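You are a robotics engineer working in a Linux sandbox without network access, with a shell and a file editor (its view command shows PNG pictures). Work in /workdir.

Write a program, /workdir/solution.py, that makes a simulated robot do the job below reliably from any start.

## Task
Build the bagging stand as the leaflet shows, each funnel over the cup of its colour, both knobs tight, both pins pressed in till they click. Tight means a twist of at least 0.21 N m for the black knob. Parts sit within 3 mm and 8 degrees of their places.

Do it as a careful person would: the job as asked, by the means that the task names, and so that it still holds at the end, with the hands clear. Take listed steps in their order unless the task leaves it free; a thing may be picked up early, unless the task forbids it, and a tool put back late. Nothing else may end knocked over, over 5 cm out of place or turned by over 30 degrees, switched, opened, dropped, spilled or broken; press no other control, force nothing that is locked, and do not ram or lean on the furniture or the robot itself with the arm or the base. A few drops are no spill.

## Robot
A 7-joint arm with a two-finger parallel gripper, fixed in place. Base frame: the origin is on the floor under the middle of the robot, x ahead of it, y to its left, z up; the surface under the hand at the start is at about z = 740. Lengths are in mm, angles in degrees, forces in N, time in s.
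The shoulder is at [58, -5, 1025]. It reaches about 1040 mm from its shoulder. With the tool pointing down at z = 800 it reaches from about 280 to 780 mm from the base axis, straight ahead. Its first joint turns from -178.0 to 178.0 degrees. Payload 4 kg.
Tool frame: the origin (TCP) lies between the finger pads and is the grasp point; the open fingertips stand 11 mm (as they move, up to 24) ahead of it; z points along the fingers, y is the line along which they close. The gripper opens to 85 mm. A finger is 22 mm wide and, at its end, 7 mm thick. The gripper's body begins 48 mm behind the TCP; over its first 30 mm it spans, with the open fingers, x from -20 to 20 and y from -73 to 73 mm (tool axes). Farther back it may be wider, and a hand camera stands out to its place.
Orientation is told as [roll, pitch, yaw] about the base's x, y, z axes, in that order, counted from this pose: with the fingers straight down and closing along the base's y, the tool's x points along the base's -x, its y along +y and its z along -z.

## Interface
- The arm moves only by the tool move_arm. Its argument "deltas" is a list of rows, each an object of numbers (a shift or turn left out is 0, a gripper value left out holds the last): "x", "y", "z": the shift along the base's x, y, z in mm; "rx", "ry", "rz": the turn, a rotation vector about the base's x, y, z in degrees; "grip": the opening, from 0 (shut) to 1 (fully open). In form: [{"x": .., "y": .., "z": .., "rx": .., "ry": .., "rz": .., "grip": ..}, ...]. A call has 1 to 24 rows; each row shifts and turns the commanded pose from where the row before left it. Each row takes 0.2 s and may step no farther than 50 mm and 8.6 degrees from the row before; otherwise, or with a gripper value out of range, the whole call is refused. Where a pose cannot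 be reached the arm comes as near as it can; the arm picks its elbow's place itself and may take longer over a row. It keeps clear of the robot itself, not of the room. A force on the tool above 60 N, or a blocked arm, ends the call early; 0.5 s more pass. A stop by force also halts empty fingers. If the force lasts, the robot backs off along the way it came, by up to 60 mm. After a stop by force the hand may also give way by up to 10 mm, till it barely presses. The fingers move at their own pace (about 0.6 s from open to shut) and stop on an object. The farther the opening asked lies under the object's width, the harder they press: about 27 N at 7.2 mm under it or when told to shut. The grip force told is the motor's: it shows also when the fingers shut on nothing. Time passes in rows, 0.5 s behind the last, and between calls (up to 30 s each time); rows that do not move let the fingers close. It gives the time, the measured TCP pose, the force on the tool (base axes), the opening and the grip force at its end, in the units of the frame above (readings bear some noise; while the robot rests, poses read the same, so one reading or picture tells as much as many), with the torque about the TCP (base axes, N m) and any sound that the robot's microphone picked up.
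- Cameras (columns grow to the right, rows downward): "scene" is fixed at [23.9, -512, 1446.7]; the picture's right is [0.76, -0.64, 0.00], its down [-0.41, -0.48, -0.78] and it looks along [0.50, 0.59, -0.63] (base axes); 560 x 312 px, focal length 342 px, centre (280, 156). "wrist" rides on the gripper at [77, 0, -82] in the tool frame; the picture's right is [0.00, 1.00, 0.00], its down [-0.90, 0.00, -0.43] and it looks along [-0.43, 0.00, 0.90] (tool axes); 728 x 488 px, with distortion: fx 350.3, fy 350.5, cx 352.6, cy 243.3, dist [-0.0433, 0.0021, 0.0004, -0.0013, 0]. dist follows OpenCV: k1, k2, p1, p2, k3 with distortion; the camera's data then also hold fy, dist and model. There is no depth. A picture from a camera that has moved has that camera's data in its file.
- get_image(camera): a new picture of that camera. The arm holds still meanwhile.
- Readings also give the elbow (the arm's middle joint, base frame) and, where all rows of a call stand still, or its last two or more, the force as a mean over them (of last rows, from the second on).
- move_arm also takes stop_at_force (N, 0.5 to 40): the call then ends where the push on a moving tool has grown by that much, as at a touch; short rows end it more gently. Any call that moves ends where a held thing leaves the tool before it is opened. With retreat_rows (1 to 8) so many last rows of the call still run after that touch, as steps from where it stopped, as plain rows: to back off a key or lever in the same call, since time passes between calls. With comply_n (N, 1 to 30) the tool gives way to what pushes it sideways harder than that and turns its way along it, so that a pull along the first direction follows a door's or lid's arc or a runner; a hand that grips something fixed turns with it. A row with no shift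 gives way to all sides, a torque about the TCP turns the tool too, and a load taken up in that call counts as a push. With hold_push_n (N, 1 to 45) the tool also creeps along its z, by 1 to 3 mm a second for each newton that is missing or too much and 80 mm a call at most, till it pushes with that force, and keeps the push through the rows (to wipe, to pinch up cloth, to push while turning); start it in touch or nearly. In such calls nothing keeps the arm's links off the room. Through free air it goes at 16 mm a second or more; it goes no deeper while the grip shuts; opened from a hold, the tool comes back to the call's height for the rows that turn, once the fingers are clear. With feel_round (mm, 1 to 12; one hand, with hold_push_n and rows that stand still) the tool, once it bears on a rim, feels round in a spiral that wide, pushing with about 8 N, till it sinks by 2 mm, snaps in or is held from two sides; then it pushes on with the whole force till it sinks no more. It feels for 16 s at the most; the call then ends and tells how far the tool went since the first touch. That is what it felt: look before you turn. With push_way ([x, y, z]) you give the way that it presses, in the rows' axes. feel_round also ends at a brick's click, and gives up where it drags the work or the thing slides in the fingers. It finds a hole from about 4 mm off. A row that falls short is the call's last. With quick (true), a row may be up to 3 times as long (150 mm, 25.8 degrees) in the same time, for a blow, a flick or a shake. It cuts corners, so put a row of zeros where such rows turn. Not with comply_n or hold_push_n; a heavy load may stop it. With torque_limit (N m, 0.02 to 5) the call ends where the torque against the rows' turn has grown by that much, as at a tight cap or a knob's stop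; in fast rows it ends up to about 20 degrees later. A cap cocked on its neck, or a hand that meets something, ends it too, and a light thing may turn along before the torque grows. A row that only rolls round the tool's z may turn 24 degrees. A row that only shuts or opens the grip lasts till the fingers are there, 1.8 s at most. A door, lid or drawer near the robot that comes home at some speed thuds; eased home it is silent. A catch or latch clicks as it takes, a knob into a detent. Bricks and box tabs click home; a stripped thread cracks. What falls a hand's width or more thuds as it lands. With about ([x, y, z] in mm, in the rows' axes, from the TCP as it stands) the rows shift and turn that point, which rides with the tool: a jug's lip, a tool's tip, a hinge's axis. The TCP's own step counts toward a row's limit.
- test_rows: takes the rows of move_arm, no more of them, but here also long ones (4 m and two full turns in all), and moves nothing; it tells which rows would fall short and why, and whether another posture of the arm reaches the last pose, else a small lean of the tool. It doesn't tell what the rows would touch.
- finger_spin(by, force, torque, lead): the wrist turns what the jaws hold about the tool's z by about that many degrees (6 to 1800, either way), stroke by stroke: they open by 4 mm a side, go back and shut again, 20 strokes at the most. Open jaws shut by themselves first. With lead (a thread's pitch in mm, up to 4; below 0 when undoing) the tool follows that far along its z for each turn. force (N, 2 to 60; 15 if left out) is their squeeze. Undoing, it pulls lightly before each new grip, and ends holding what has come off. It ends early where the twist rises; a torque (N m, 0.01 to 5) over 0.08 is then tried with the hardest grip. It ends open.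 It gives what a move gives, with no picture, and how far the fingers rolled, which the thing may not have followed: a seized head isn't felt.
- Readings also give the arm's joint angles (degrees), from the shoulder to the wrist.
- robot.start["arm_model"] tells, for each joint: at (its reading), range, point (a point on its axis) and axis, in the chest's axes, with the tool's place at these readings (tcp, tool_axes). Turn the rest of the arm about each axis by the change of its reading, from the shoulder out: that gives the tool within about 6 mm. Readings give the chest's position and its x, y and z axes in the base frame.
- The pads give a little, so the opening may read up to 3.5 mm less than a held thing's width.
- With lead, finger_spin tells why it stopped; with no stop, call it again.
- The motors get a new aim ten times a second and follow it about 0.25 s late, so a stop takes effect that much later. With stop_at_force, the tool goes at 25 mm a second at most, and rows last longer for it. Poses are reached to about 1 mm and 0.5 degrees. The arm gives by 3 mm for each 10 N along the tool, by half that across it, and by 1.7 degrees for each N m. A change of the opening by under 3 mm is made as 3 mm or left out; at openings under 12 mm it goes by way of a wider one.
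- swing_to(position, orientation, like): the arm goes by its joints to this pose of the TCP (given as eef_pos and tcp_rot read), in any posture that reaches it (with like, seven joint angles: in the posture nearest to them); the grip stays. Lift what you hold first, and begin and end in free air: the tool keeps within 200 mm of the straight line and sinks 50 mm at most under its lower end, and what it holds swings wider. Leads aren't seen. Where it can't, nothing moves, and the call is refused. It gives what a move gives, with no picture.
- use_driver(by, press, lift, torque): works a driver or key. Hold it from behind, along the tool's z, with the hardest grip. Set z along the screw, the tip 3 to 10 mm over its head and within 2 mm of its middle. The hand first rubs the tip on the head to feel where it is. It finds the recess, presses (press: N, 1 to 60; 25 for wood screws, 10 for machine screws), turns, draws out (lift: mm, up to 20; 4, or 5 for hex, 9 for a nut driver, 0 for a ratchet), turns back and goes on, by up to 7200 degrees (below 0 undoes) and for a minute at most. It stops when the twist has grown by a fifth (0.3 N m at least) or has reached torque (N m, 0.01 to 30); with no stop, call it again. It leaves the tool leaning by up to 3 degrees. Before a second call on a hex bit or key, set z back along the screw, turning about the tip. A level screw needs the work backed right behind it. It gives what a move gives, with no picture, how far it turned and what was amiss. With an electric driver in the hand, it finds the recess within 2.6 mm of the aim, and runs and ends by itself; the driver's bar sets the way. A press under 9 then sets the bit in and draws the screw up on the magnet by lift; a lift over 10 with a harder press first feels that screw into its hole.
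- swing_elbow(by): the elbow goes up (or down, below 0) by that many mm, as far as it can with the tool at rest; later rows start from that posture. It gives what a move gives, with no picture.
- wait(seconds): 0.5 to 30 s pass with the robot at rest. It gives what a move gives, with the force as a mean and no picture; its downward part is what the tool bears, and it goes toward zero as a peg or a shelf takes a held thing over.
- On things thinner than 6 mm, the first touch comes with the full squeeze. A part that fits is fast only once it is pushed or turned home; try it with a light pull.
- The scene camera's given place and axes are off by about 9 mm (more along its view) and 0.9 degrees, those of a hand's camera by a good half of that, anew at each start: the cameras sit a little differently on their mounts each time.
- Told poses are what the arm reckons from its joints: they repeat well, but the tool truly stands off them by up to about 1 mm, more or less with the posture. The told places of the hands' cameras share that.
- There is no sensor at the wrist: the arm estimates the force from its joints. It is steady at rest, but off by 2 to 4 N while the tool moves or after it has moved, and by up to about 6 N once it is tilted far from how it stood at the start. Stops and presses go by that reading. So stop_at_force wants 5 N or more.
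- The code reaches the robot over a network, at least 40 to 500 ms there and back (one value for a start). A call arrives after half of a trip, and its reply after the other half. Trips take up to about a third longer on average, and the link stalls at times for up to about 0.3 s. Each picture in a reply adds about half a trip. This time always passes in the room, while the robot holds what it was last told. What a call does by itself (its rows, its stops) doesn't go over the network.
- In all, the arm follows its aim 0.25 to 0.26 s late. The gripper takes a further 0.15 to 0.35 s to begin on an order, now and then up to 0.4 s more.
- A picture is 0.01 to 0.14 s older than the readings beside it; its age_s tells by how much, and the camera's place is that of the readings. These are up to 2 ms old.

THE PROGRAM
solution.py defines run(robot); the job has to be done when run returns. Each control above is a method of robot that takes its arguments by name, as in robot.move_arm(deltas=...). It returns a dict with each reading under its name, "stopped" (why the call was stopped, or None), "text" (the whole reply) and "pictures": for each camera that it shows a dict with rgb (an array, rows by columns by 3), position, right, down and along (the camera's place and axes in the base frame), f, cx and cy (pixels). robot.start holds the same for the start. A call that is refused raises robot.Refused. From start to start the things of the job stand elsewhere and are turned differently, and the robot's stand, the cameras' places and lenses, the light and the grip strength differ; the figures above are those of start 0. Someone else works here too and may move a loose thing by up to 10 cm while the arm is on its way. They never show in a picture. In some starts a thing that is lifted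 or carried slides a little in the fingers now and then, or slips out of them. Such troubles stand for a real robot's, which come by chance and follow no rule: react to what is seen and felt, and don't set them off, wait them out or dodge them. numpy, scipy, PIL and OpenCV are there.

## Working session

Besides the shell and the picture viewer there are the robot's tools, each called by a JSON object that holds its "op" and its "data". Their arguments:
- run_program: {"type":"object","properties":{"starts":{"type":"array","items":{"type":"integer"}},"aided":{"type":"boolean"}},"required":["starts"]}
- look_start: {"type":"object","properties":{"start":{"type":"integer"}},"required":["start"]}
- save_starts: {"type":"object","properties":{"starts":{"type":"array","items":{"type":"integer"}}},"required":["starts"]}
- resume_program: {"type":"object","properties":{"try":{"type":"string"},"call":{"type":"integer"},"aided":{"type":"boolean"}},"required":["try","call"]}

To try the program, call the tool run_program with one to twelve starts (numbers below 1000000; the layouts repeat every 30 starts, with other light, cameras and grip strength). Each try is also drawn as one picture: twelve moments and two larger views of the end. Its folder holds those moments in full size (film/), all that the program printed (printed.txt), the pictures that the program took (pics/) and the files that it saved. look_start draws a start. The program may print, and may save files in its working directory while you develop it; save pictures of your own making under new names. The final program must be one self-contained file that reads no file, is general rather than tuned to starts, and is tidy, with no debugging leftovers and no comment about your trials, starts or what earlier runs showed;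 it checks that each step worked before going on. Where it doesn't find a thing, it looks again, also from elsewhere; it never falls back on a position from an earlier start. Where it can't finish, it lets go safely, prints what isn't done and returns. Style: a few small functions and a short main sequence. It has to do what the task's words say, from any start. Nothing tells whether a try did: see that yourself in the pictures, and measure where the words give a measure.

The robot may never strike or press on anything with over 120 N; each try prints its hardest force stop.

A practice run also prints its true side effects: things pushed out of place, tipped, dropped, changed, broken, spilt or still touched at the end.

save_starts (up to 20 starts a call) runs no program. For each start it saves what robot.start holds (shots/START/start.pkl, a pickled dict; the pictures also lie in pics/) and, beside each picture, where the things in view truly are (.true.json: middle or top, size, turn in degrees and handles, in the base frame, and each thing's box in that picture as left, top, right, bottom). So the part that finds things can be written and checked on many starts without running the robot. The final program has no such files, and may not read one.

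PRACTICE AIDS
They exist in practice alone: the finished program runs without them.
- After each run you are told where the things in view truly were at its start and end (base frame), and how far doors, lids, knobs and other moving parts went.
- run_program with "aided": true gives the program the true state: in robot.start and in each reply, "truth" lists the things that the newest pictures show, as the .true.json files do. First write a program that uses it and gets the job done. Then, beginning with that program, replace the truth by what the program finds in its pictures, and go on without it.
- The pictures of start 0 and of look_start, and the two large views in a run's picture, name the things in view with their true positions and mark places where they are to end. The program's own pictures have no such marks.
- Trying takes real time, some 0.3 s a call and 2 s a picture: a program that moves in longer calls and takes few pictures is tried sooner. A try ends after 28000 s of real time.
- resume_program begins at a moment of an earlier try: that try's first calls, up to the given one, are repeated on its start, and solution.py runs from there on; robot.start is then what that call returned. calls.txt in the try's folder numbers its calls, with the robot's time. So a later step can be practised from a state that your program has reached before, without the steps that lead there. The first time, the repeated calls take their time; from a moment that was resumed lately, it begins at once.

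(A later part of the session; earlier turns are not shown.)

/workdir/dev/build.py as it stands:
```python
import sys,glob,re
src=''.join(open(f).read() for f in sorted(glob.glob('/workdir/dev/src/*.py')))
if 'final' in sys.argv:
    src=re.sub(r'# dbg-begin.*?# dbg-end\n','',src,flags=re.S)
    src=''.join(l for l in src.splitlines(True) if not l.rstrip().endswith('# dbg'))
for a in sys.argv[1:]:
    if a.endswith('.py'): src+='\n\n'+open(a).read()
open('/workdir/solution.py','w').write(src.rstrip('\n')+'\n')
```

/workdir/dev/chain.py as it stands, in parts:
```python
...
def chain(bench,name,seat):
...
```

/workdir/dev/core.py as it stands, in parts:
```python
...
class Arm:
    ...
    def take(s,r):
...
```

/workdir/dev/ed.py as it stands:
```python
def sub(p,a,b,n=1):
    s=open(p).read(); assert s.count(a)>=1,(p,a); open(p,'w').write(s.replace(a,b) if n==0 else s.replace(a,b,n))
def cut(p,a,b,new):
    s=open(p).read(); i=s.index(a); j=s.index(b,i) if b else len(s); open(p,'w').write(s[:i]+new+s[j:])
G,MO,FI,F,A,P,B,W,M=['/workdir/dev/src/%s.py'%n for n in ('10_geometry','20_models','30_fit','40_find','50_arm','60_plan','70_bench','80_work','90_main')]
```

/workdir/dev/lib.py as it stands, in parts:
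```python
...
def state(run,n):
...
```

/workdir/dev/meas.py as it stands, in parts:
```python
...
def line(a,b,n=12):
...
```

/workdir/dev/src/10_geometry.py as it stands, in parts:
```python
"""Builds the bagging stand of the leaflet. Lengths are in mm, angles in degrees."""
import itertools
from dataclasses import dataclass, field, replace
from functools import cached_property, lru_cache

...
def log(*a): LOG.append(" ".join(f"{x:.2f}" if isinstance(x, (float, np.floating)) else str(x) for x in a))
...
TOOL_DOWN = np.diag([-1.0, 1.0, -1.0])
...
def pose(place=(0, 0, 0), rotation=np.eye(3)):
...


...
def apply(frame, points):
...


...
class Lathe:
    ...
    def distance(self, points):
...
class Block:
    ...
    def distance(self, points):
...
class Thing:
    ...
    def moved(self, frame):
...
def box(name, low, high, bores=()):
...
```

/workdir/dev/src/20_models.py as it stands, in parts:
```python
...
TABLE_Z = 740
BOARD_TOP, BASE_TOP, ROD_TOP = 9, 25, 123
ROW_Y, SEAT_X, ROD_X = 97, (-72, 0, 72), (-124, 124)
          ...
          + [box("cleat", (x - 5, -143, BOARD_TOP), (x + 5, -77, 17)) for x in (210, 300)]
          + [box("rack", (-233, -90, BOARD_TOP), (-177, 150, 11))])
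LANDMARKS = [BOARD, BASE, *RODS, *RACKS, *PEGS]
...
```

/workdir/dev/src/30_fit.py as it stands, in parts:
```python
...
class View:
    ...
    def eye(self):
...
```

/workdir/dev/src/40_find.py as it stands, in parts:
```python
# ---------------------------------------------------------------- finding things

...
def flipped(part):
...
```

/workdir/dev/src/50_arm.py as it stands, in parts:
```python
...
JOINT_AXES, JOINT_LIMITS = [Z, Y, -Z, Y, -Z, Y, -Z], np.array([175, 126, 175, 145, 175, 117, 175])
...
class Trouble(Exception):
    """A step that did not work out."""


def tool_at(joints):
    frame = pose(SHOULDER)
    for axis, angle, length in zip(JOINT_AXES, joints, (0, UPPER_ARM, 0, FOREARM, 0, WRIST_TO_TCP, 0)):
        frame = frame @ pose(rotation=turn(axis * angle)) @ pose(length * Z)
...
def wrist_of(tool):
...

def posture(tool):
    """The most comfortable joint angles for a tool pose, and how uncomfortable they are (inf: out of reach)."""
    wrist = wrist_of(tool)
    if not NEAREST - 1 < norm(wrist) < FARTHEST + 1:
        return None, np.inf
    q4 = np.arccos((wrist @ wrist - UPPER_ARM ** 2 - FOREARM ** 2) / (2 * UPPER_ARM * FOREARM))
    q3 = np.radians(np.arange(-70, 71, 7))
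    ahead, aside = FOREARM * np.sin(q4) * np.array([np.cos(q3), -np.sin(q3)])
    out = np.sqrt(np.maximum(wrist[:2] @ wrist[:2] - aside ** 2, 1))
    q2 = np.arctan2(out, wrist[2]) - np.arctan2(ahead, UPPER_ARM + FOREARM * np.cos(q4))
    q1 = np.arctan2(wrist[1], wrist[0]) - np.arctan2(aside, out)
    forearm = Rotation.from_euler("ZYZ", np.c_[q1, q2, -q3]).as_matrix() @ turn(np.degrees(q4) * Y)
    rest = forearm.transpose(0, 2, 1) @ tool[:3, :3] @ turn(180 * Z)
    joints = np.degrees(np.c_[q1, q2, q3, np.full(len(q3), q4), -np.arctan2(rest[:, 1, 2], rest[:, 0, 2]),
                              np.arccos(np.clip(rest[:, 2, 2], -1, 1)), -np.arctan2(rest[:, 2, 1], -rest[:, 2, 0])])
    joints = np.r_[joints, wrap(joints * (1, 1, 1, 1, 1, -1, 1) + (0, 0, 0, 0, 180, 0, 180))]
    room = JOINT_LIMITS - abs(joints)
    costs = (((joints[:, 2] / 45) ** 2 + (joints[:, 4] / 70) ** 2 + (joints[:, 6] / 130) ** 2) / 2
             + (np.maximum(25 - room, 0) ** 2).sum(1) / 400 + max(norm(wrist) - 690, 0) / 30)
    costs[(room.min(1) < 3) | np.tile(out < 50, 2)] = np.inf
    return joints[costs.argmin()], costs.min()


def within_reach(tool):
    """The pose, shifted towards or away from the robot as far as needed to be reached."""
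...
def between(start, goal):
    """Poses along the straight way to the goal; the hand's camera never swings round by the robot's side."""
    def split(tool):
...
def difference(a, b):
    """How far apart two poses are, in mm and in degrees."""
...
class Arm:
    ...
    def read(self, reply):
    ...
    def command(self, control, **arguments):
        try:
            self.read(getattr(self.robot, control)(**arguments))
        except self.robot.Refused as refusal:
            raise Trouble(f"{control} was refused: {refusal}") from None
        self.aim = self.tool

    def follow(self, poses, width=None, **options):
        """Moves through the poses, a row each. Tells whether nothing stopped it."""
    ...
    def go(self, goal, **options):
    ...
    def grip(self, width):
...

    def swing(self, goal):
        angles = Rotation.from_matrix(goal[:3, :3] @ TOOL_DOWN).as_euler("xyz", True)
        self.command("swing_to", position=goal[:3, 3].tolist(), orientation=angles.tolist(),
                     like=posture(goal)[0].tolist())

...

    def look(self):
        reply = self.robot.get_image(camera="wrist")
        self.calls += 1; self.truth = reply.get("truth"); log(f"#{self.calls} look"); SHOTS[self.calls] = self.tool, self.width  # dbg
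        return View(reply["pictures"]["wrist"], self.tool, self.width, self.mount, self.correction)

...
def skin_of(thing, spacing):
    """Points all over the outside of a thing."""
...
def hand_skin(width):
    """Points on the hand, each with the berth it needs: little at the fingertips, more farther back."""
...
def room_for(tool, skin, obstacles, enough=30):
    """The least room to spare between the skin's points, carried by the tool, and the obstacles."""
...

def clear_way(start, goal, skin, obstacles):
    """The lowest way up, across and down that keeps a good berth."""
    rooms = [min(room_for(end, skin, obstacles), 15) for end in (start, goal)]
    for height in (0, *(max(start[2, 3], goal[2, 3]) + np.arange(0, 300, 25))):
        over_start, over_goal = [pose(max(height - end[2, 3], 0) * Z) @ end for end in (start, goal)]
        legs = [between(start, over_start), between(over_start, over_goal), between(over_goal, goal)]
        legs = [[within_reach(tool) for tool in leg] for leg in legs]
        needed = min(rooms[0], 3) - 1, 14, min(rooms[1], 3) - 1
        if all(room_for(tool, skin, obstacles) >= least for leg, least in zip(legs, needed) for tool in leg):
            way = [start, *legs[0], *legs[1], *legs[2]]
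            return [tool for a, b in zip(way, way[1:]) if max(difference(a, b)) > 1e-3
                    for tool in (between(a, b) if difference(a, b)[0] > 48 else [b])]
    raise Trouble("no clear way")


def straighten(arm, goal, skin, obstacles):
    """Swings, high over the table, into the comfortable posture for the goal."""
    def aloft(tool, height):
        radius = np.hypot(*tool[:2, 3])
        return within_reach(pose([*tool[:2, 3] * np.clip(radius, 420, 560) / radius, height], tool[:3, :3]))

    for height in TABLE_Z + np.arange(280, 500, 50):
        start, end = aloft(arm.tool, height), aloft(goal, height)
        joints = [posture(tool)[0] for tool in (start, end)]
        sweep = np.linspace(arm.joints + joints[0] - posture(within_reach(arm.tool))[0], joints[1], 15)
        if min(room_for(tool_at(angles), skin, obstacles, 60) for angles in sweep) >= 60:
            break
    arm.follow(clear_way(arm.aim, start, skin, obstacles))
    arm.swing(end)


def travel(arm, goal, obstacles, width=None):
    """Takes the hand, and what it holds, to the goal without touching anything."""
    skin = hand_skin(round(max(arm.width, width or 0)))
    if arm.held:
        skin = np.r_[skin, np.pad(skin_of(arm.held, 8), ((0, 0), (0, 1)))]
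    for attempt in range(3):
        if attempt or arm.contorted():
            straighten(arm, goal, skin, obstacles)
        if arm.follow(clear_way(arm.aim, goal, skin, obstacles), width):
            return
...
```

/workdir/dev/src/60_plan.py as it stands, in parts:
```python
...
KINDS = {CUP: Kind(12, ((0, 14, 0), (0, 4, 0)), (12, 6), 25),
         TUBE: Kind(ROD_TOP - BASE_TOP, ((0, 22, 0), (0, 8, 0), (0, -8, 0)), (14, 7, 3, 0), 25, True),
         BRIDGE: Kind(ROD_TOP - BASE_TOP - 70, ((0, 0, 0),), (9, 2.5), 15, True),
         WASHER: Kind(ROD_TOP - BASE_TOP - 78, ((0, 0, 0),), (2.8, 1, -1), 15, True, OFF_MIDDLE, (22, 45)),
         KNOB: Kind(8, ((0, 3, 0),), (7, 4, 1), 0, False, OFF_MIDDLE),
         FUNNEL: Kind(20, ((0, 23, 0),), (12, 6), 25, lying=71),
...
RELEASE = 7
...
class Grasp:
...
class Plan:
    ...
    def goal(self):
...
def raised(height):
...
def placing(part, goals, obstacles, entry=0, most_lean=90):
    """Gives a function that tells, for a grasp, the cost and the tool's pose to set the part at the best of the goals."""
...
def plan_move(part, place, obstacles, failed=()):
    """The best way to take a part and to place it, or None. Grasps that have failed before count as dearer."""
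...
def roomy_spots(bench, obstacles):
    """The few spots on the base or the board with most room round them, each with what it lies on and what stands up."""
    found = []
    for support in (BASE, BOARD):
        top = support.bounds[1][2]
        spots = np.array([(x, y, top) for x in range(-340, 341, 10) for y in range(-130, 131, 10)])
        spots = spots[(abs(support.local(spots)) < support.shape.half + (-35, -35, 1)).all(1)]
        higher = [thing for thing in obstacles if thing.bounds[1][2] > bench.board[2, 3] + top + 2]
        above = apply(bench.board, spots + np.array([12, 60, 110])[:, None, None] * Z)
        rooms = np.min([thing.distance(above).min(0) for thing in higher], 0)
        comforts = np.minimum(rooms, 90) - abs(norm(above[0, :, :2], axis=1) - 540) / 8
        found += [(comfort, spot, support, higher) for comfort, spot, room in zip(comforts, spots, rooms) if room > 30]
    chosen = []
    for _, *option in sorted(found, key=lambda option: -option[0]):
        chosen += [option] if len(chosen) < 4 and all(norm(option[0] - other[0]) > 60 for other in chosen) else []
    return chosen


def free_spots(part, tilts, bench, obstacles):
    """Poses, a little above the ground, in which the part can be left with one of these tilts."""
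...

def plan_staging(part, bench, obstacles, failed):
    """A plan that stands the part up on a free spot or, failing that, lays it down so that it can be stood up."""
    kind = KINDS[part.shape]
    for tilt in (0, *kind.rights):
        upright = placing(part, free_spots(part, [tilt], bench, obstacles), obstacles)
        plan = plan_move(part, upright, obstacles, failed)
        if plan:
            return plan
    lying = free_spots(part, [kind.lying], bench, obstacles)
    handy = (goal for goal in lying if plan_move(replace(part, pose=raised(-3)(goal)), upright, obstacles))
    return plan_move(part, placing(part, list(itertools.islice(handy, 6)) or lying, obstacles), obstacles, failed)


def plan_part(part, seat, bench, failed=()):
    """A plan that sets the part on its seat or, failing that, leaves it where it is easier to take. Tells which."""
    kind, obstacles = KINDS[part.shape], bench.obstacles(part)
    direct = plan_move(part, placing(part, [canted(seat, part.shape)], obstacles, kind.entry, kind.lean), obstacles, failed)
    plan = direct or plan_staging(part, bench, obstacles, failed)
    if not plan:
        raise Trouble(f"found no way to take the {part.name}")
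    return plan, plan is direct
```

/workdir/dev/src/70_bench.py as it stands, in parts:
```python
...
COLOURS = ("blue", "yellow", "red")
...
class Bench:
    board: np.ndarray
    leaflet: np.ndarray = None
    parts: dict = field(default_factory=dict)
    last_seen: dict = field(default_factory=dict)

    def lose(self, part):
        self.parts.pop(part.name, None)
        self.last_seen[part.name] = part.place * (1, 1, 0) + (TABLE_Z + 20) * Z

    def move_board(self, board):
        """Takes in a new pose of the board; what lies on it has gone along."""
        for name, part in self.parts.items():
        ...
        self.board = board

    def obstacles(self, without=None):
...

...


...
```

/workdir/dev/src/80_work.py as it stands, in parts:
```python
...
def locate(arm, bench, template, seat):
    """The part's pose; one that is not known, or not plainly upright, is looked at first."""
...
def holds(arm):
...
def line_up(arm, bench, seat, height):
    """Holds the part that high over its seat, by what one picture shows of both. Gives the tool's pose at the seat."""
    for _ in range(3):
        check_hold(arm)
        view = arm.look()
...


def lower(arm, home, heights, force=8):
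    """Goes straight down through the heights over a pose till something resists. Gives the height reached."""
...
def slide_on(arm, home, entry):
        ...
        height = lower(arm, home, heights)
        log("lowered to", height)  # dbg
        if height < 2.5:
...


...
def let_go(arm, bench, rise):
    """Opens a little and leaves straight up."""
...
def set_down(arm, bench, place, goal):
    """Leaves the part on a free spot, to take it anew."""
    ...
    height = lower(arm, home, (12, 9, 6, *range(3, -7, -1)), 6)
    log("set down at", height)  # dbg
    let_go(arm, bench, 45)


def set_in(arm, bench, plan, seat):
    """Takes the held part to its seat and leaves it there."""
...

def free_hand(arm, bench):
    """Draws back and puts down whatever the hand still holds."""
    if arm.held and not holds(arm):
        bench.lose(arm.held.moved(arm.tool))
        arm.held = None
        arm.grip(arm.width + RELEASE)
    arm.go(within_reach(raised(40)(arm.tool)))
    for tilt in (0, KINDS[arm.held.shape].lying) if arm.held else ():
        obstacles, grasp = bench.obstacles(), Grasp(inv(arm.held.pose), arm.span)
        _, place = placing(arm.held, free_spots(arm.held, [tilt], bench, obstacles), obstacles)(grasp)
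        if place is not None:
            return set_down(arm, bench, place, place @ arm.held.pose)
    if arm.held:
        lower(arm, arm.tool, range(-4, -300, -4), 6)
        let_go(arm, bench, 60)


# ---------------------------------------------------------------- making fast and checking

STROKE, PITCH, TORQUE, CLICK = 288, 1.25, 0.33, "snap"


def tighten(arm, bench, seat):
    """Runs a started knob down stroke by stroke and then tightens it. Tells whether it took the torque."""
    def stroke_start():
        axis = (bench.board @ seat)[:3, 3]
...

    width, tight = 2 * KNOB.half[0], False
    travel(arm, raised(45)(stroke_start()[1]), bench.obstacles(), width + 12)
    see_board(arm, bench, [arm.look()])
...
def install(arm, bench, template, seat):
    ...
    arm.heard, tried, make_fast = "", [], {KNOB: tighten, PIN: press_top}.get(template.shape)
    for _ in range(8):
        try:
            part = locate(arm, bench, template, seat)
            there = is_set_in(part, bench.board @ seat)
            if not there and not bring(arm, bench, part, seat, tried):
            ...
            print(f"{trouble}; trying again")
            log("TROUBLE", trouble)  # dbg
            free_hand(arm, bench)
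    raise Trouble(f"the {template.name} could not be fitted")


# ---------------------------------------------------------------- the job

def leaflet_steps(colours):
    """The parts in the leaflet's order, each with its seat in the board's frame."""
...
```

View /tmp/a.png

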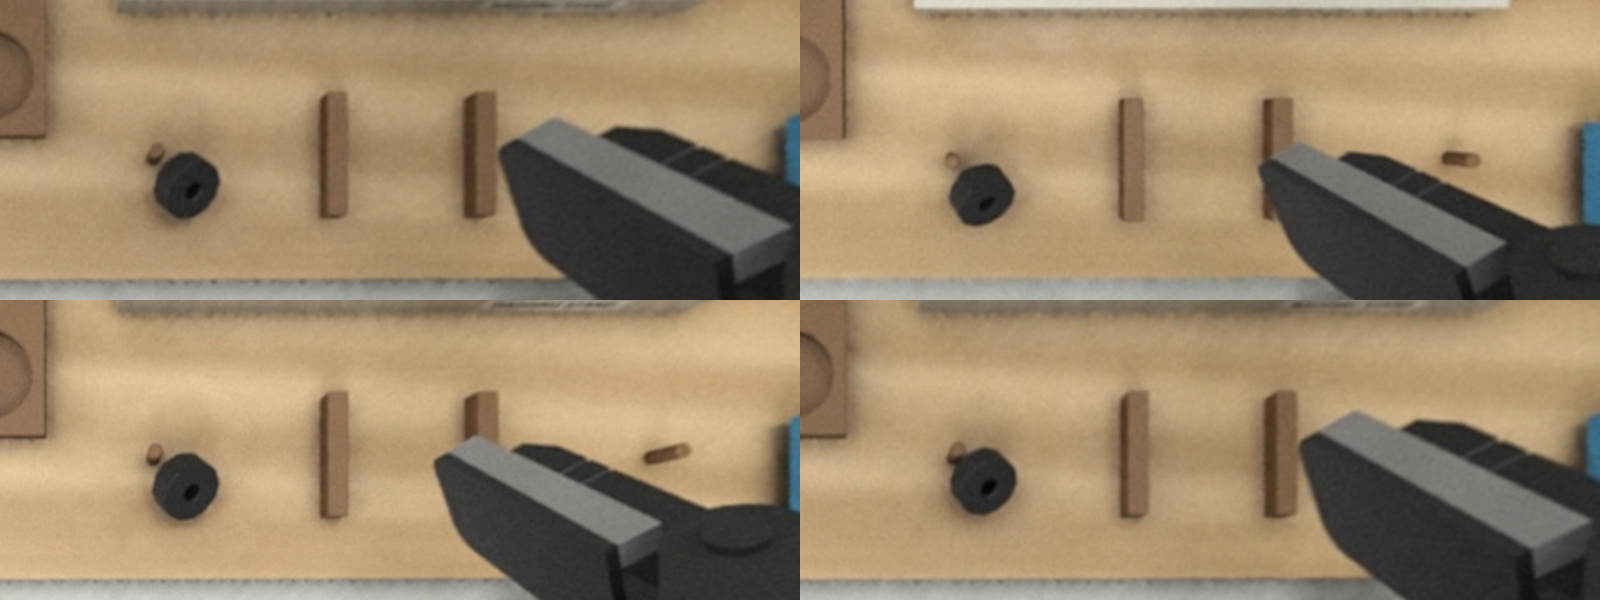

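```bash
cd /workdir && python - <<'E'
exec(open('/workdir/dev/ed.py').read())
sub(MO,'''          + [box("rack", (-233, -90, BOARD_TOP), (-177, 150, 11))])''','''          + [box("cleat", (x - 4, -104, BOARD_TOP), (x + 4, -96, 27)) for x in ROD_X]
          + [box("rack", (-233, -90, BOARD_TOP), (-177, 150, 11))])''')
cut(A,'def posture(tool)','    wrist = wrist_of(tool)\n    if not','''def strain(joints):
    """How uncomfortable postures are: elbow out, wrist twisted, joints near their ends."""
    return (np.square(joints[..., 2::2] / (45, 70, 130)).sum(-1) / 2
            + np.square(np.maximum(25 + abs(joints) - JOINT_LIMITS, 0)).sum(-1) / 400)


def posture(tool):
    """The most comfortable joint angles for a tool pose, and their cost (inf: out of reach)."""
''')
cut(A,'    room = JOINT_LIMITS - abs(joints)','    return joints[costs','''    costs = strain(joints) + max(norm(wrist) - 690, 0) / 30
    costs[(abs(joints) > JOINT_LIMITS - 3).any(1) | np.tile(out < 50, 2)] = np.inf
''')
cut(A,'    def swing(self','    def look(','''    def swing(self, joints):
        """Goes straight by the joints, in legs so short that the tool hardly bows off a straight line."""
        for count in range(1, 9):
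            stops = np.linspace(self.joints, joints, 2 * count + 1)
            places = np.array([tool_at(stop)[:3, 3] for stop in stops])
            bows = places[1::2] - (places[:-1:2] + places[2::2]) / 2
            if norm(bows, axis=1).max() < 100 and bows[:, 2].min() > -20:
                break
        for stop in stops[2::2]:
            angles = Rotation.from_matrix(tool_at(stop)[:3, :3] @ TOOL_DOWN).as_euler("xyz", True)
            self.command("swing_to", position=tool_at(stop)[:3, 3].tolist(), orientation=angles.tolist(), like=stop.tolist())
            log("swung", self.joints - stop)  # dbg

    def strained(self, bearable):
        """Whether the joints have drifted into a posture that much less comfortable than needed."""
        best, _ = posture(self.tool)
        return best is not None and strain(self.joints) > strain(best) + bearable

''')
cut(A,'def clear_way(',None,'''def clear_way(start, goal, skin, obstacles):
    """The lowest way up, across and down that keeps a good berth; a long way also clears things not known of."""
    rooms = [min(room_for(end, skin, obstacles), 3) - 1 for end in (start, goal)]
    stray = [box("stray", (-2000, -2000, 0), (2000, 2000, TABLE_Z + 70))] * (difference(start, goal)[0] > 60)
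    for height in min(start[2, 3], goal[2, 3]) + np.arange(0, 320 + abs(start - goal)[2, 3], 25):
        over_start, over_goal = [pose(max(height - end[2, 3], 0) * Z) @ end for end in (start, goal)]
        legs = [between(over_start, over_goal), between(start, over_start), between(over_goal, goal)]
        across, up, down = [[within_reach(tool) for tool in leg] for leg in legs]
        checks = (across[::-1], obstacles + stray, 14), (up, obstacles, rooms[0]), (down, obstacles, rooms[1])
        if all(room_for(tool, skin, things) >= least for leg, things, least in checks for tool in leg):
            way = [start, *up, *across, *down]
            return [tool for a, b in zip(way, way[1:]) if max(difference(a, b)) > 1e-3
                    for tool in (between(a, b) if difference(a, b)[0] > 48 else [b])]
    raise Trouble("no clear way")


def straighten(arm, goal, skin, obstacles):
    """Swings, clear of everything, into the comfortable posture for a pose over the goal."""
    def aloft(tool):
        poses = [within_reach(pose(rise * Z) @ tool) for rise in range(0, 260, 20)]
        poses = [lifted for lifted in poses if np.isfinite(posture(lifted)[1])] or poses[:1]
        return max(poses, key=lambda lifted: room_for(lifted, skin, obstacles, 70) + min(lifted[2, 3], TABLE_Z + 180))

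    arm.follow(clear_way(arm.aim, aloft(arm.tool), skin, obstacles))
    start, end = arm.joints, posture(aloft(goal))[0]
    least = min(room_for(tool_at(joints), skin, obstacles, 50) for joints in (start, end)) - 5
    for lift in range(0, 60, 8):
        stops = [start, *(np.linspace(start, end, 9)[[1, 7]] - lift * np.eye(7)[1])[:2 * (lift > 0)], end]
        sweep = np.vstack([np.linspace(a, b, 2 + int(abs(b - a).max() / 5)) for a, b in zip(stops, stops[1:])])
        if all(room_for(tool_at(joints), skin, obstacles, 50) >= least for joints in sweep):
            log("straighten", start.round(), end.round(), lift, least)  # dbg
            with suppress(Refusal):
                for stop in stops[1:]:
                    arm.swing(stop)
            return


def travel(arm, goal, obstacles, width=None, bearable=2):
    """Takes the hand, and what it holds, to the goal without touching anything, and into a fair posture."""
    skin = hand_skin(round(max(arm.width, width or 0)))
    if arm.held:
        skin = np.r_[skin, np.pad(skin_of(arm.held, 8), ((0, 0), (0, 1)))]
    for attempt in range(3):
        if attempt:
            straighten(arm, goal, skin, obstacles)
        arrived = arm.follow(clear_way(arm.aim, goal, skin, obstacles), width)
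        if arm.stopped:
            raise Trouble(f"stopped on the way: {arm.stopped}")
        if arrived and (attempt or not arm.strained(bearable)):
            return
    raise Trouble("could not reach a pose")


''')
sub(A,'''    """A step that did not work out."""
''','''    """A step that did not work out."""


class Refusal(Trouble):
    """A call that the robot did not take."""
''')
sub(A,'raise Trouble(f"{control} was refused: {refusal}") from None','log("REFUSED", control, arguments.get("like"))  # dbg\n            raise Refusal(f"{control} was refused: {refusal}") from None')
sub(G,'import itertools\n','import itertools\nfrom contextlib import suppress\n')
sub(W,'bench.obstacles(), width + 12)','bench.obstacles(), width + 12, bearable=0.2)')
E
cat > dev/t6.py <<'E'
exec(open('/workdir/dev/chain.py').read().split("if __name__")[0])
d,bench=state('025_start130',2); seats={p.name:s for p,s in leaflet_steps(COLOURS)}
print({k:apply(inv(bench.board),p.place).round().tolist() for k,p in bench.parts.items()})
p=bench.parts['red cup']; print(bench.board[:3,:3].T@p.pose[:3,2])
for f in (0,1):
  bench.parts['red cup']=flipped(p) if f else p
  print(*chain(bench,'red cup',seats['red cup'])[0])
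E
python dev/t6.py; grep -v '^#' runs/025_start130/log.txt | sed -n 1,40p | cut -c1-130
```

```text
{'bridge': [0.0, -100.0, 25.0], 'pad': [260.0, -110.0, 22.0], 'far pin': [288.0, 130.0, 37.0], 'near pin': [332.0, 130.0, 37.0], 'blue funnel': [-286.0, 225.0, 31.0], 'yellow funnel': [-328.0, -156.0, 39.0], 'red funnel': [-399.0, 92.0, 21.0], 'red cup': [-419.0, -70.0, 21.0], 'keeper': [138.0, -170.0, 12.0], 'left tube': [322.0, 188.0, 35.0], 'left knob': [45.0, -168.0, 13.0], 'left washer': [263.0, 263.0, 5.0], 'right tube': [219.0, 158.0, 44.0], 'right knob': [273.0, 355.0, 10.0], 'right washer': [132.0, 165.0, 12.0], 'blue cup': [-72.0, 97.0, 39.0], 'yellow cup': [-0.0, 97.0, 39.0]}
[-1.   -0.01 -0.  ]
red cup [-419.  -70.   21.] T90: T90 c4.1 12>12 w41+16 at(-14,9) 4s, T0 c8.1 38>55 w41+16 at(-3,4) 2s, seat c0.1 0>0 w41+16 at(-0,-2) 0s,
red cup [-419.  -70.   21.] T90: T0 c5.8 39>55 w41+16 at(11,-2) 2s, seat c0.1 0>0 w41+16 at(-0,-2) 0s,
board 0.43
board 0.69
cal scores 0.72 0.83
calibrated [375.64 345.76 740.3 ] [  0.    -0.   -45.19] [-0.81 -1.87 -6.92  0.57  0.05  0.25 -0.28 -0.77  0.01] leaflet 0.70
blue funnel 0.74 [-286.53  224.24   29.95] 0.27
yellow funnel 0.62 [-328.31 -156.23   39.43] 0.16
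red funnel 0.64 [-398.96   91.06   20.2 ] 71.66
blue cup 0.60 [-209.25 -158.21   35.63] 0.06
yellow cup 0.80 [-204.56  120.06   36.57] 0.31
hollow [0.2]
hollow []
red cup 0.57 [-419.47  -70.93   19.59] 90.12
keeper 0.68 [ 137.4  -171.05   10.92] 20.36
left tube 0.77 [322.22 187.36  34.34] 0.25
left knob 0.71 [  44.95 -168.89   12.44] 46.33
left washer 0.68 [263.22 262.21   4.52] 1.15
right tube 0.59 [219.1  157.59  44.14] 0.51
right knob 0.74 [272.9  353.85   8.92] 0.40
right washer 0.68 [131.46 163.88  11.34] 43.75
=== state0 at call 33 time 49.10 real 109
plan blue cup True 0.08 57 leans 0.00 0.00
confirm blue cup 0.62 [ 0.11 -1.2  -0.28] 0.22 | truth [-1.   1.5 -0.1] tilt 0
held 0.76 [-1.12 -0.01  1.41] [0.05 0.31 0.  ] | truth [-1.7  2.1  1.5] tilt 0
board 0.69 [ 0.19 -0.58 -0.45] [ 0.    0.   -0.07]
lowered to 9.10
felt {} 8.80 None
felt {'feel_round': 3} -1.10 [-0.4, -1.2, -9.9]
lowered to -1.20
board 0.73 [ 0.12 -0.02 -0.93] [ 0.   -0.    0.05]
seated? blue cup 0.68 [-0.44 -1.07 -0.67] 0.31 | truth [-1.5  1.4  1.1] tilt 0
=== state1 at call 50 time 105.30 real 186
plan yellow cup True 0.00 57 leans 0.00 0.00
confirm yellow cup 0.75 [-1.24  0.13 -0.05] 0.52 | truth [-0.3  1.   1.1] tilt 0
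held 0.75 [-0.72  0.08  0.07] [ 0.07 -0.14  0.  ] | truth [0.3 2.1 0.7] tilt 1
board 0.65 [-0.49 -0.15  0.61] [ 0.   -0.    0.08]
lowered to 8.63
felt {} -0.77 None
lowered to -0.97
board 0.65 [-0.16 -0.06 -0.19] [ 0.   -0.   -0.08]
seated? yellow cup 0.74 [-0.34  0.26 -0.78] 0.26 | truth [-0.7  2.2  0.7] tilt 0
```

```bash
cd /workdir && python - <<'E'
exec(open('/workdir/dev/ed.py').read())
cut(P,'def plan_staging(','def plan_part(','''def plan_staging(part, bench, obstacles, failed):
    """A plan that stands the part up on a free spot or, failing that, lays it down where it is easiest to stand up."""
    kind = KINDS[part.shape]
    uprights = [placing(part, free_spots(part, [tilt], bench, obstacles), obstacles) for tilt in (0, *kind.rights)]
    for upright in uprights:
        plan = plan_move(part, upright, obstacles, failed)
        if plan:
            return plan
    lying = free_spots(part, [kind.lying], bench, obstacles)
    onward = [plan_move(replace(part, pose=raised(-3)(goal)), uprights[-1], obstacles) for goal in lying]
    ranked = [goal for goal, _ in sorted(zip(lying, onward), key=lambda pair: pair[1].cost if pair[1] else np.inf)]
    for goals in (ranked[:2], ranked[2:6], ranked[6:]):
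        plan = plan or plan_move(part, placing(part, goals, obstacles), obstacles, failed)
    return plan


''')
E
python dev/t6.py | tail -2; python dev/chain.py 7 6 2>&1 | cut -c1-220
```

```text
red cup [-419.  -70.   21.] T90: T90 c4.2 12>12 w41+16 at(-14,9) 9s, T0 c4.2 55>35 w41+16 at(8,1) 2s, seat c0.1 0>0 w41+16 at(-0,-2) 0s,
red cup [-419.  -70.   21.] T90: T0 c5.8 39>55 w41+16 at(11,-2) 2s, seat c0.1 0>0 w41+16 at(-0,-2) 0s,
009_start74
  right washer [290. 164.  10.] T47: T0 c6.3 3>45 w22+16 at(4,-1) 11s, seat c0.5 0>0 w22+16 at(-0,3) 0s,
  right knob [369. 186.  14.] T89: T90 c6.8 17>15 w30+16 at(3,4) 23s, T0 c4.4 55>35 w30+16 at(2,5) 11s, seat c0.4 0>0 w30+16 at(-0,4) 0s,
  blue funnel [-400.  192.   20.] T71: T71 c7.4 22>24 w56+16 at(-23,6) 5s, seat c3.1 48>24 w56+16 at(-9,-9) 0s,
  keeper [380. -31.   9.] T35: T0 c1.7 35>0 w54+16 at(4,4) 2s, seat c1.6 12>12 w18+16 at(-0,2) 0s,
009_start70
  red cup [-420.  -71.   20.] T90: T90 c4.2 12>12 w41+16 at(-14,9) 8s, T0 c4.2 55>35 w41+16 at(8,1) 2s, seat c0.1 0>0 w41+16 at(-0,-2) 0s,
  left washer [263. 263.   4.] T0: seat c5.1 12>12 w22+16 at(7,-1) 3s,
  right washer [131. 164.  10.] T44: T0 c5.7 21>45 w22+16 at(7,1) 11s, seat c0.5 0>0 w22+16 at(-0,3) 0s,
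  left knob [  45. -169.   12.] T47: T0 c4.5 12>45 w30+16 at(2,5) 11s, seat c0.4 0>0 w30+16 at(-0,4) 0s,
  right knob [273. 355.   9.] T0: T0 c6.4 45>45 w30+16 at(2,2) 12s, seat c0.4 0>0 w30+16 at(-0,4) 0s,
  red funnel [-398.   91.   21.] T72: T71 c5.9 7>16 w56+16 at(-22,1) 4s, seat c3.1 47>24 w56+16 at(9,-9) 0s,
```

```bash
cd /workdir && for s in 122 134 138; do echo "=== $s"; grep -v '^#' runs/025_start$s/log.txt | sed -n '/state0/,$p' | grep -v '^board' | cut -c1-120 | head -n 75; done
```

```text
=== 122
=== state0 at call 29 time 38.40 real 100
plan blue cup True 0.09 57 leans 0.00 0.00
confirm blue cup 0.74 [-0.51 -0.9   0.01] 0.68 | truth [0.6 0.9 1. ] tilt 0
held 0.75 [-1.2   0.06  0.5 ] [ 0.06 -0.21 -0.  ] | truth [-0.5  1.4  2. ] tilt 0
lowered to 0.28
seated? blue cup 0.70 [-0.14 -0.24 -0.63] 0.43 | truth [-0.6  1.4  1.2] tilt 0
=== state1 at call 43 time 90.80 real 168
plan yellow cup True 0.00 57 leans 0.00 0.00
confirm yellow cup 0.71 [-0.3  -0.32 -0.01] 0.44 | truth [-0.4  0.1  1. ] tilt 0
held 0.72 [-0.96  0.05  0.13] [0.   0.19 0.  ] | truth [0.6 0.7 1.5] tilt 1
lowered to -0.60
seated? yellow cup 0.73 [-0.06 -0.45 -0.57] 0.12 | truth [0.4 0.4 0.8] tilt 0
=== state2 at call 56 time 111.30 real 209
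inspected 0.53 [-385.37  -59.24   32.26] 20.41 | truth [ 0.3  0.2 -0.5] tilt 21
plan red cup True 0.26 57 leans 20.41 0.00
confirm red cup 0.65 [ 0.44 -0.51 -0.35] 0.29 | truth [-0.2  0.7 -0.1] tilt 21
held 0.70 [-1.58 -0.05  1.11] [-0.03  0.02  0.  ] | truth [ 1.1 -1.2  2.2] tilt 0
held 0.71 [-0.06  0.07  0.07] [-0.02 -0.06  0.  ] | truth [ 2.  -1.2  1.1] tilt 0
lowered to -1.59
seated? red cup 0.68 [-0.19 -0.36 -1.56] 0.21 | truth [ 0.5 -0.6 -0.3] tilt 0
=== state3 at call 77 time 143.60 real 261
inspected 0.68 [142.24 193.21  19.67] 68.19 | truth [-0.2  0.2  1. ] tilt 69
plan left tube False 5.62 34 leans 21.99 0.00
confirm left tube 0.64 [ 0.43 -0.94 -0.07] 0.36 | truth [-0.7  1.1  1.1] tilt 69
held 0.72 [-0.83 -0.04  0.37] [0.   0.12 0.16] | truth [ 1.7 -0.1  0.8] tilt 90
set down at -4.09
inspected 0.79 [-40.06  11.46  33.57] 89.83 | truth [ 0.2 -0.5  0.1] tilt 90
plan left tube False 6.68 34 leans 45.00 45.00
confirm left tube 0.75 [-0.57  0.05 -0.11] 1.74 | truth [ 0.8 -0.6 -0.3] tilt 90
TROUBLE swing_to was refused: it found no way there; nothing moved
=== 134
=== state0 at call 29 time 52.20 real 117
plan blue cup True 0.08 57 leans 0.00 0.00
confirm blue cup 0.60 [ 0.62 -0.41 -0.32] 0.42 | truth [-0.4  0.7 -0.6] tilt 0
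held 0.73 [-1.12 -0.02  1.59] [0.17 0.09 0.01] | truth [-0.8  0.4  0.7] tilt 1
held 0.75 [-0.04 -0.    0.03] [ 0.12 -0.    0.  ] | truth [-0.6  1.6  0.6] tilt 1
lowered to -1.32
seated? blue cup 0.67 [ 0.11 -0.15 -1.31] 0.82 | truth [-0.2  1.9  0.8] tilt 0
=== state1 at call 46 time 113.80 real 190
plan yellow cup True 0.00 57 leans 0.00 0.00
confirm yellow cup 0.60 [-0.69  0.52  0.06] 0.32 | truth [0.7 0.3 0.7] tilt 0
held 0.69 [-0.77  0.08  0.32] [ 0.07  0.2  -0.  ] | truth [0.4 0.6 1.2] tilt 0
lowered to 9.81
felt {} 9.61 None
felt {'feel_round': 3} -0.79 [-1.0, -1.7, -10.4]
lowered to -0.69
seated? yellow cup 0.70 [-0.02 -0.73 -0.73] 0.97 | truth [ 0.4  0.2 -0.3] tilt 0
=== state2 at call 62 time 147.00 real 265
inspected 0.45 [-182.36 -141.49   32.86] 10.42 | truth [3.9 2.2 1.8] tilt 0
plan red cup True 0.15 57 leans 10.42 0.00
confirm red cup 0.71 [ 2.7   0.31 -0.08] 9.83 | truth [1.2 1.9 1.9] tilt 0
held 0.67 [ 0.67  0.06 -1.17] [-0.09  0.35  0.  ] | truth [ 1.  -0.8  1.8] tilt 1
lowered to 0.26
seated? red cup 0.59 [-0.72 -0.58 -1.24] 0.59 | truth [ 0.6 -0.6  0.1] tilt 0
=== state3 at call 99 time 232.50 real 367
plan left tube True 1.72 34 leans 0.00 0.00
confirm left tube 0.66 [ 0.38 -0.61 -0.12] 0.13 | truth [0.2 0.  0.1] tilt 0
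held 0.69 [-1.03 -0.15  0.87] [0.16 0.21 0.  ] | truth [1.2 0.5 1.3] tilt 0
held 0.73 [-0.39  0.05  0.48] [ 0.13  0.26 -0.  ] | truth [0.9 1.4 1.1] tilt 0
lowered to 32.85
felt {} 20.45 None
lowered to -1.55
seated? left tube 0.59 [ 0.37 -0.21 -0.46] 0.39 | truth [0.6 0.8 0.3] tilt 0
=== state4 at call 117 time 274.00 real 456
inspected 0.50 [271.84  65.11  44.05] 0.29 | truth [ 0.8 -0.2  0.2] tilt 0
plan right tube True 1.72 34 leans 0.00 0.00
confirm right tube 0.77 [-0.15 -0.44 -0.11] 0.04 | truth [1.  0.3 0.3] tilt 0
held 0.66 [-1.07  0.14  1.28] [-0.09  0.58  0.  ] | truth [1.  0.5 2.2] tilt 0
held 0.68 [-0.45 -0.02  0.52] [-0.08  0.44  0.01] | truth [1.9 0.5 1.5] tilt 0
lowered to 93.34
felt {} 75.34 None
lowered to 59.74
felt {} 53.14 None
lowered to 24.34
felt {} 14.14 None
held 0.70 [-0.27 -0.05 -0.  ] [ 0.05 -0.33 -0.01] | truth [2.4 1.2 2.4] tilt 1
lowered to -1.86
seated? right tube 0.68 [ 0.21 -0.21 -0.56] 0.47 | truth [1.3 0.3 0.1] tilt 0
=== state5 at call 150 time 340.80 real 609
plan bridge True 0.42 64 leans 0.00 0.00
confirm bridge 0.71 [ 0.49 -0.92  0.  ] 0.14 | truth [-0.1  0.6  0.1] tilt 0
held 0.52 [-0.44 -0.04 -0.09] [-0.03  0.56  0.07] | truth [-0.1  0.5 -0.5] tilt 0
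lowered to 0.08
seated? bridge 0.62 [-0.13  0.71 -0.29] 0.06 | truth [0.1 0.2 0.5] tilt 0
=== state6 at call 165 time 371.30 real 663
plan left washer True 1.00 38 leans 0.00 0.00
confirm left washer 0.71 [-0.59 -0.72 -0.01] 0.11 | truth [0.1 0.1 0.3] tilt 0
held 0.61 [-1.77  0.08  1.3 ] [-0.01 -0.49  0.  ] | truth [1.4 1.2 1.5] tilt 0
lowered to -1.65
seated? left washer 0.61 [ 0.62  0.28 -0.39] 0.10 | truth [1.2 1.  0.5] tilt 0
=== state7 at call 179 time 400.90 real 732
inspected 0.60 [290.99 163.2    8.76] 41.95 | truth [0.  0.3 1.8] tilt 43
plan right washer False 7.09 38 leans 19.15 45.00
confirm right washer 0.80 [ 2.49  0.56 -0.07] 0.69 | truth [-2.4 -0.2  1.8] tilt 43
TROUBLE swing_to was refused: it found no way there; nothing moved
=== 138
=== state0 at call 29 time 38.80 real 109
inspected 0.55 [-186.3  -140.3    35.65] 0.12 | truth [0.2 0.1 0.1] tilt 0
plan blue cup True 0.04 57 leans 0.00 0.00
confirm blue cup 0.64 [ 0.63 -1.34 -0.27] 0.16 | truth [-0.4  1.4  0.8] tilt 0
held 0.71 [-0.33 -0.1   0.54] [ 0.04  0.35 -0.  ] | truth [-0.4  1.2  0.8] tilt 0
lowered to 8.66
felt {} -0.84 None
lowered to -0.94
seated? blue cup 0.71 [ 0.5  -0.21 -1.9 ] 0.79 | truth [ 0.6  0.4 -0.1] tilt 0
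=== state1 at call 55 time 114.20 real 195
plan yellow cup True 1.67 57 leans 24.00 24.00
confirm yellow cup 0.53 [-0.28 -0.3  -0.34] 0.32 | truth [0.3 1.1 0.2] tilt 0
held 0.77 [-0.23 -0.12  1.01] [0.03 0.03 0.11] | truth [ 0.9 -0.5  1.5] tilt 0
lowered to -0.66
seated? yellow cup 0.81 [-0.26 -0.57 -1.37] 0.22 | truth [-0.1 -0.8  0.3] tilt 0
=== state2 at call 69 time 137.50 real 240
inspected 0.58 [ -80.34 -177.97   29.29] 18.00 | truth [0.3 0.5 2. ] tilt 18
plan red cup True 0.65 57 leans 18.00 0.00
TROUBLE swing_to was refused: it found no way there; nothing moved
plan red cup True 0.77 57 leans 8.29 12.00
TROUBLE swing_to was refused: it found no way there; nothing moved
plan red cup True 1.07 57 leans 18.00 0.00
confirm red cup 0.74 [ 1.69 -0.34 -0.09] 1.03 | truth [-1.4  0.9  2.1] tilt 18
held 0.72 [ 0.62  0.01 -0.96] [ 0.14 -0.05 -0.01] | truth [-1.1  0.9  0.9] tilt 1
lowered to -0.79
seated? red cup 0.70 [ 0.59 -0.47 -1.05] 0.72 | truth [0.6 0.2 0.2] tilt 0
=== state3 at call 98 time 186.20 real 304
inspected 0.57 [194.08 190.27  27.42] 55.31 | truth [ 0.3  0.6 -0.2] tilt 56
plan left tube False 5.81 34 leans 14.76 55.00
confirm left tube 0.88 [ 0.66  0.11 -0.06] 0.86 | truth [-0.3  0.5 -0.2] tilt 56
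held 0.63 [-0.95 -0.46  1.6 ] [-0.03  1.27  0.31] | truth [ 1.2 -2.  -0.8] tilt 1
set down at -2.29
plan left tube True 1.72 34 leans 0.00 0.00
confirm left tube 0.67 [ 0.71 -2.46 -0.12] 0.38 | truth [0.2 1.3 0.3] tilt 0
held 0.70 [-1.29 -0.32  1.75] [0.15 1.07 0.  ] | truth [1.3 1.7 2.1] tilt 1
lowered to 96.72
felt {} 96.72 None
felt {'feel_round': 3} 10.32 [-3.8, -3.4, -86.3]
lowered to -1.68
seated? left tube 0.65 [-0.62 -0.75 -0.29] 0.38 | truth [-0.8 -0.3  0.9] tilt 0
=== state4 at call 134 time 274.90 real 488
inspected 0.63 [138.54 190.2   26.4 ] 54.95 | truth [-0.1 -0.1  1.5] tilt 55
plan right tube False 5.89 34 leans 14.68 55.00
confirm right tube 0.63 [1.05 2.47 0.1 ] 1.29 | truth [-1.1 -2.5  1.4] tilt 55
held 0.59 [-0.14 -0.44  0.7 ] [-0.01  0.62  0.15] | truth [ 2.2 -2.6 -0.2] tilt 1
set down at -1.64
plan right tube True 1.72 34 leans 0.00 0.00
confirm right tube 0.68 [ 1.83 -3.99 -0.01] 0.17 | truth [0.3 1.5 0.8] tilt 0
held 0.73 [-0.28 -0.3   0.71] [0.01 0.41 0.  ] | truth [1.3 1.5 1.8] tilt 0
lowered to -0.91
seated? right tube 0.66 [-0.39  0.14 -0.48] 0.41 | truth [0.4 1.2 0.5] tilt 0
=== state5 at call 168 time 354.20 real 625
plan bridge True 0.27 64 leans 0.00 0.00
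confirm bridge 0.68 [ 0.97 -0.22  0.13] 0.14 | truth [-0.5  0.8  0.3] tilt 0
held 0.54 [-0.09  0.03 -1.23] [ 0.03  0.34 -0.05] | truth [-0.3  0.7 -0.2] tilt 0
lowered to 0.93
seated? bridge 0.62 [-0.3   0.64  0.39] 0.14 | truth [-0.9  1.3  0.3] tilt 0
=== state6 at call 181 time 377.30 real 666
plan left washer True 0.65 38 leans 0.00 0.00
confirm left washer 0.76 [ 1.1  -0.66  0.  ] 0.11 | truth [-0.4  0.6  0.1] tilt 0
held 0.60 [-0.17 -0.2   0.8 ] [-0.   0.9  0. ] | truth [0.5 1.3 0.5] tilt 0
lowered to 17.99
felt {} 7.69 None
lowered to 2.79
felt {} 2.69 None
felt {'feel_round': 3} -0.21 [-0.9, -1.8, -3.1]
lowered to -0.81
seated? left washer 0.53 [-0.59 -0.75 -0.15] 0.01 | truth [-0.4 -0.3  0.6] tilt 0
=== state7 at call 199 time 413.10 real 834
inspected 0.63 [ 84.48 164.87   9.92] 42.08 | truth [0.3 0.5 0.6] tilt 43
plan right washer False 4.86 38 leans 7.13 35.00
confirm right washer 0.74 [ 1.72  1.24 -0.02] 0.77 | truth [-1.4 -0.7  0.7] tilt 43
held 0.68 [-0.08  0.09  0.45] [-0.02  0.52  0.14] | truth [-0.1  1.5 -0.5] tilt 1
set down at -1.09
plan right washer True 0.43 38 leans 0.00 0.00
```

```bash
cd /workdir && python - <<'E'
exec(open('/workdir/dev/ed.py').read())
sub(B,'''    last_seen: dict = field(default_factory=dict)
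''','''    last_seen: dict = field(default_factory=dict)
    uneven: list = field(default_factory=list)      # spots where a part met something as it was set down
''')
sub(P,'''        rooms = np.min([thing.distance(above).min(0) for thing in higher], 0)
''','''        rooms = np.min([thing.distance(above).min(0) for thing in higher]
                       + [norm(above[0] - spot, axis=1) - 15 for spot in bench.uneven], 0)
''')
sub(W,'''    log("set down at", height)  # dbg
''','''    log("set down at", height)  # dbg
    if height > 4 and holds(arm):
        bench.uneven.append(goal[:3, 3])
        raise Trouble(f"the {arm.held.name} met something where it was to be set down")
''')
cut(W,'def free_hand(','# ------','''def free_hand(arm, bench):
    """Puts what the hand holds on a free spot."""
    for tilt in (0, KINDS[arm.held.shape].lying):
        obstacles, grasp = bench.obstacles(), Grasp(inv(arm.held.pose), arm.span)
        _, place = placing(arm.held, free_spots(arm.held, [tilt], bench, obstacles), obstacles)(grasp)
        if place is not None:
            return set_down(arm, bench, place, place @ arm.held.pose)
    put_down_here(arm, bench)


def put_down_here(arm, bench):
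    lower(arm, arm.tool, range(-4, -400, -4), 6)
    let_go(arm, bench, 60)


def back_off(arm, bench):
    """Draws back after a mishap, and notes if the part has left the fingers."""
    if arm.held and not holds(arm):
        bench.lose(arm.held.moved(arm.tool))
        arm.held = None
        arm.grip(arm.span + RELEASE)
    arm.go(within_reach(raised(40)(arm.tool)))


''')
sub(W,'''            part = locate(arm, bench, template, seat)
''','''            if arm.held:
                free_hand(arm, bench)
            part = locate(arm, bench, template, seat)
''')
sub(W,'''            log("TROUBLE", trouble)  # dbg
            free_hand(arm, bench)
    raise''','''            log("TROUBLE", trouble)  # dbg
            back_off(arm, bench)
    for put_away in (free_hand, put_down_here):
        with suppress(Trouble):
            if arm.held:
                put_away(arm, bench)
    raise''')
sub(W,'for _ in range(8):\n        try:','for _ in range(10):\n        try:')
cut(W,'''    for _ in range(3):
        height = lower(arm, home, heights)''','''        log("lowered''','''    for force in (8, 13, 16, 16):
        height = lower(arm, home, heights, force)
''')
E
python dev/build.py
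python -c "import solution"
```

```text
(no output)
```

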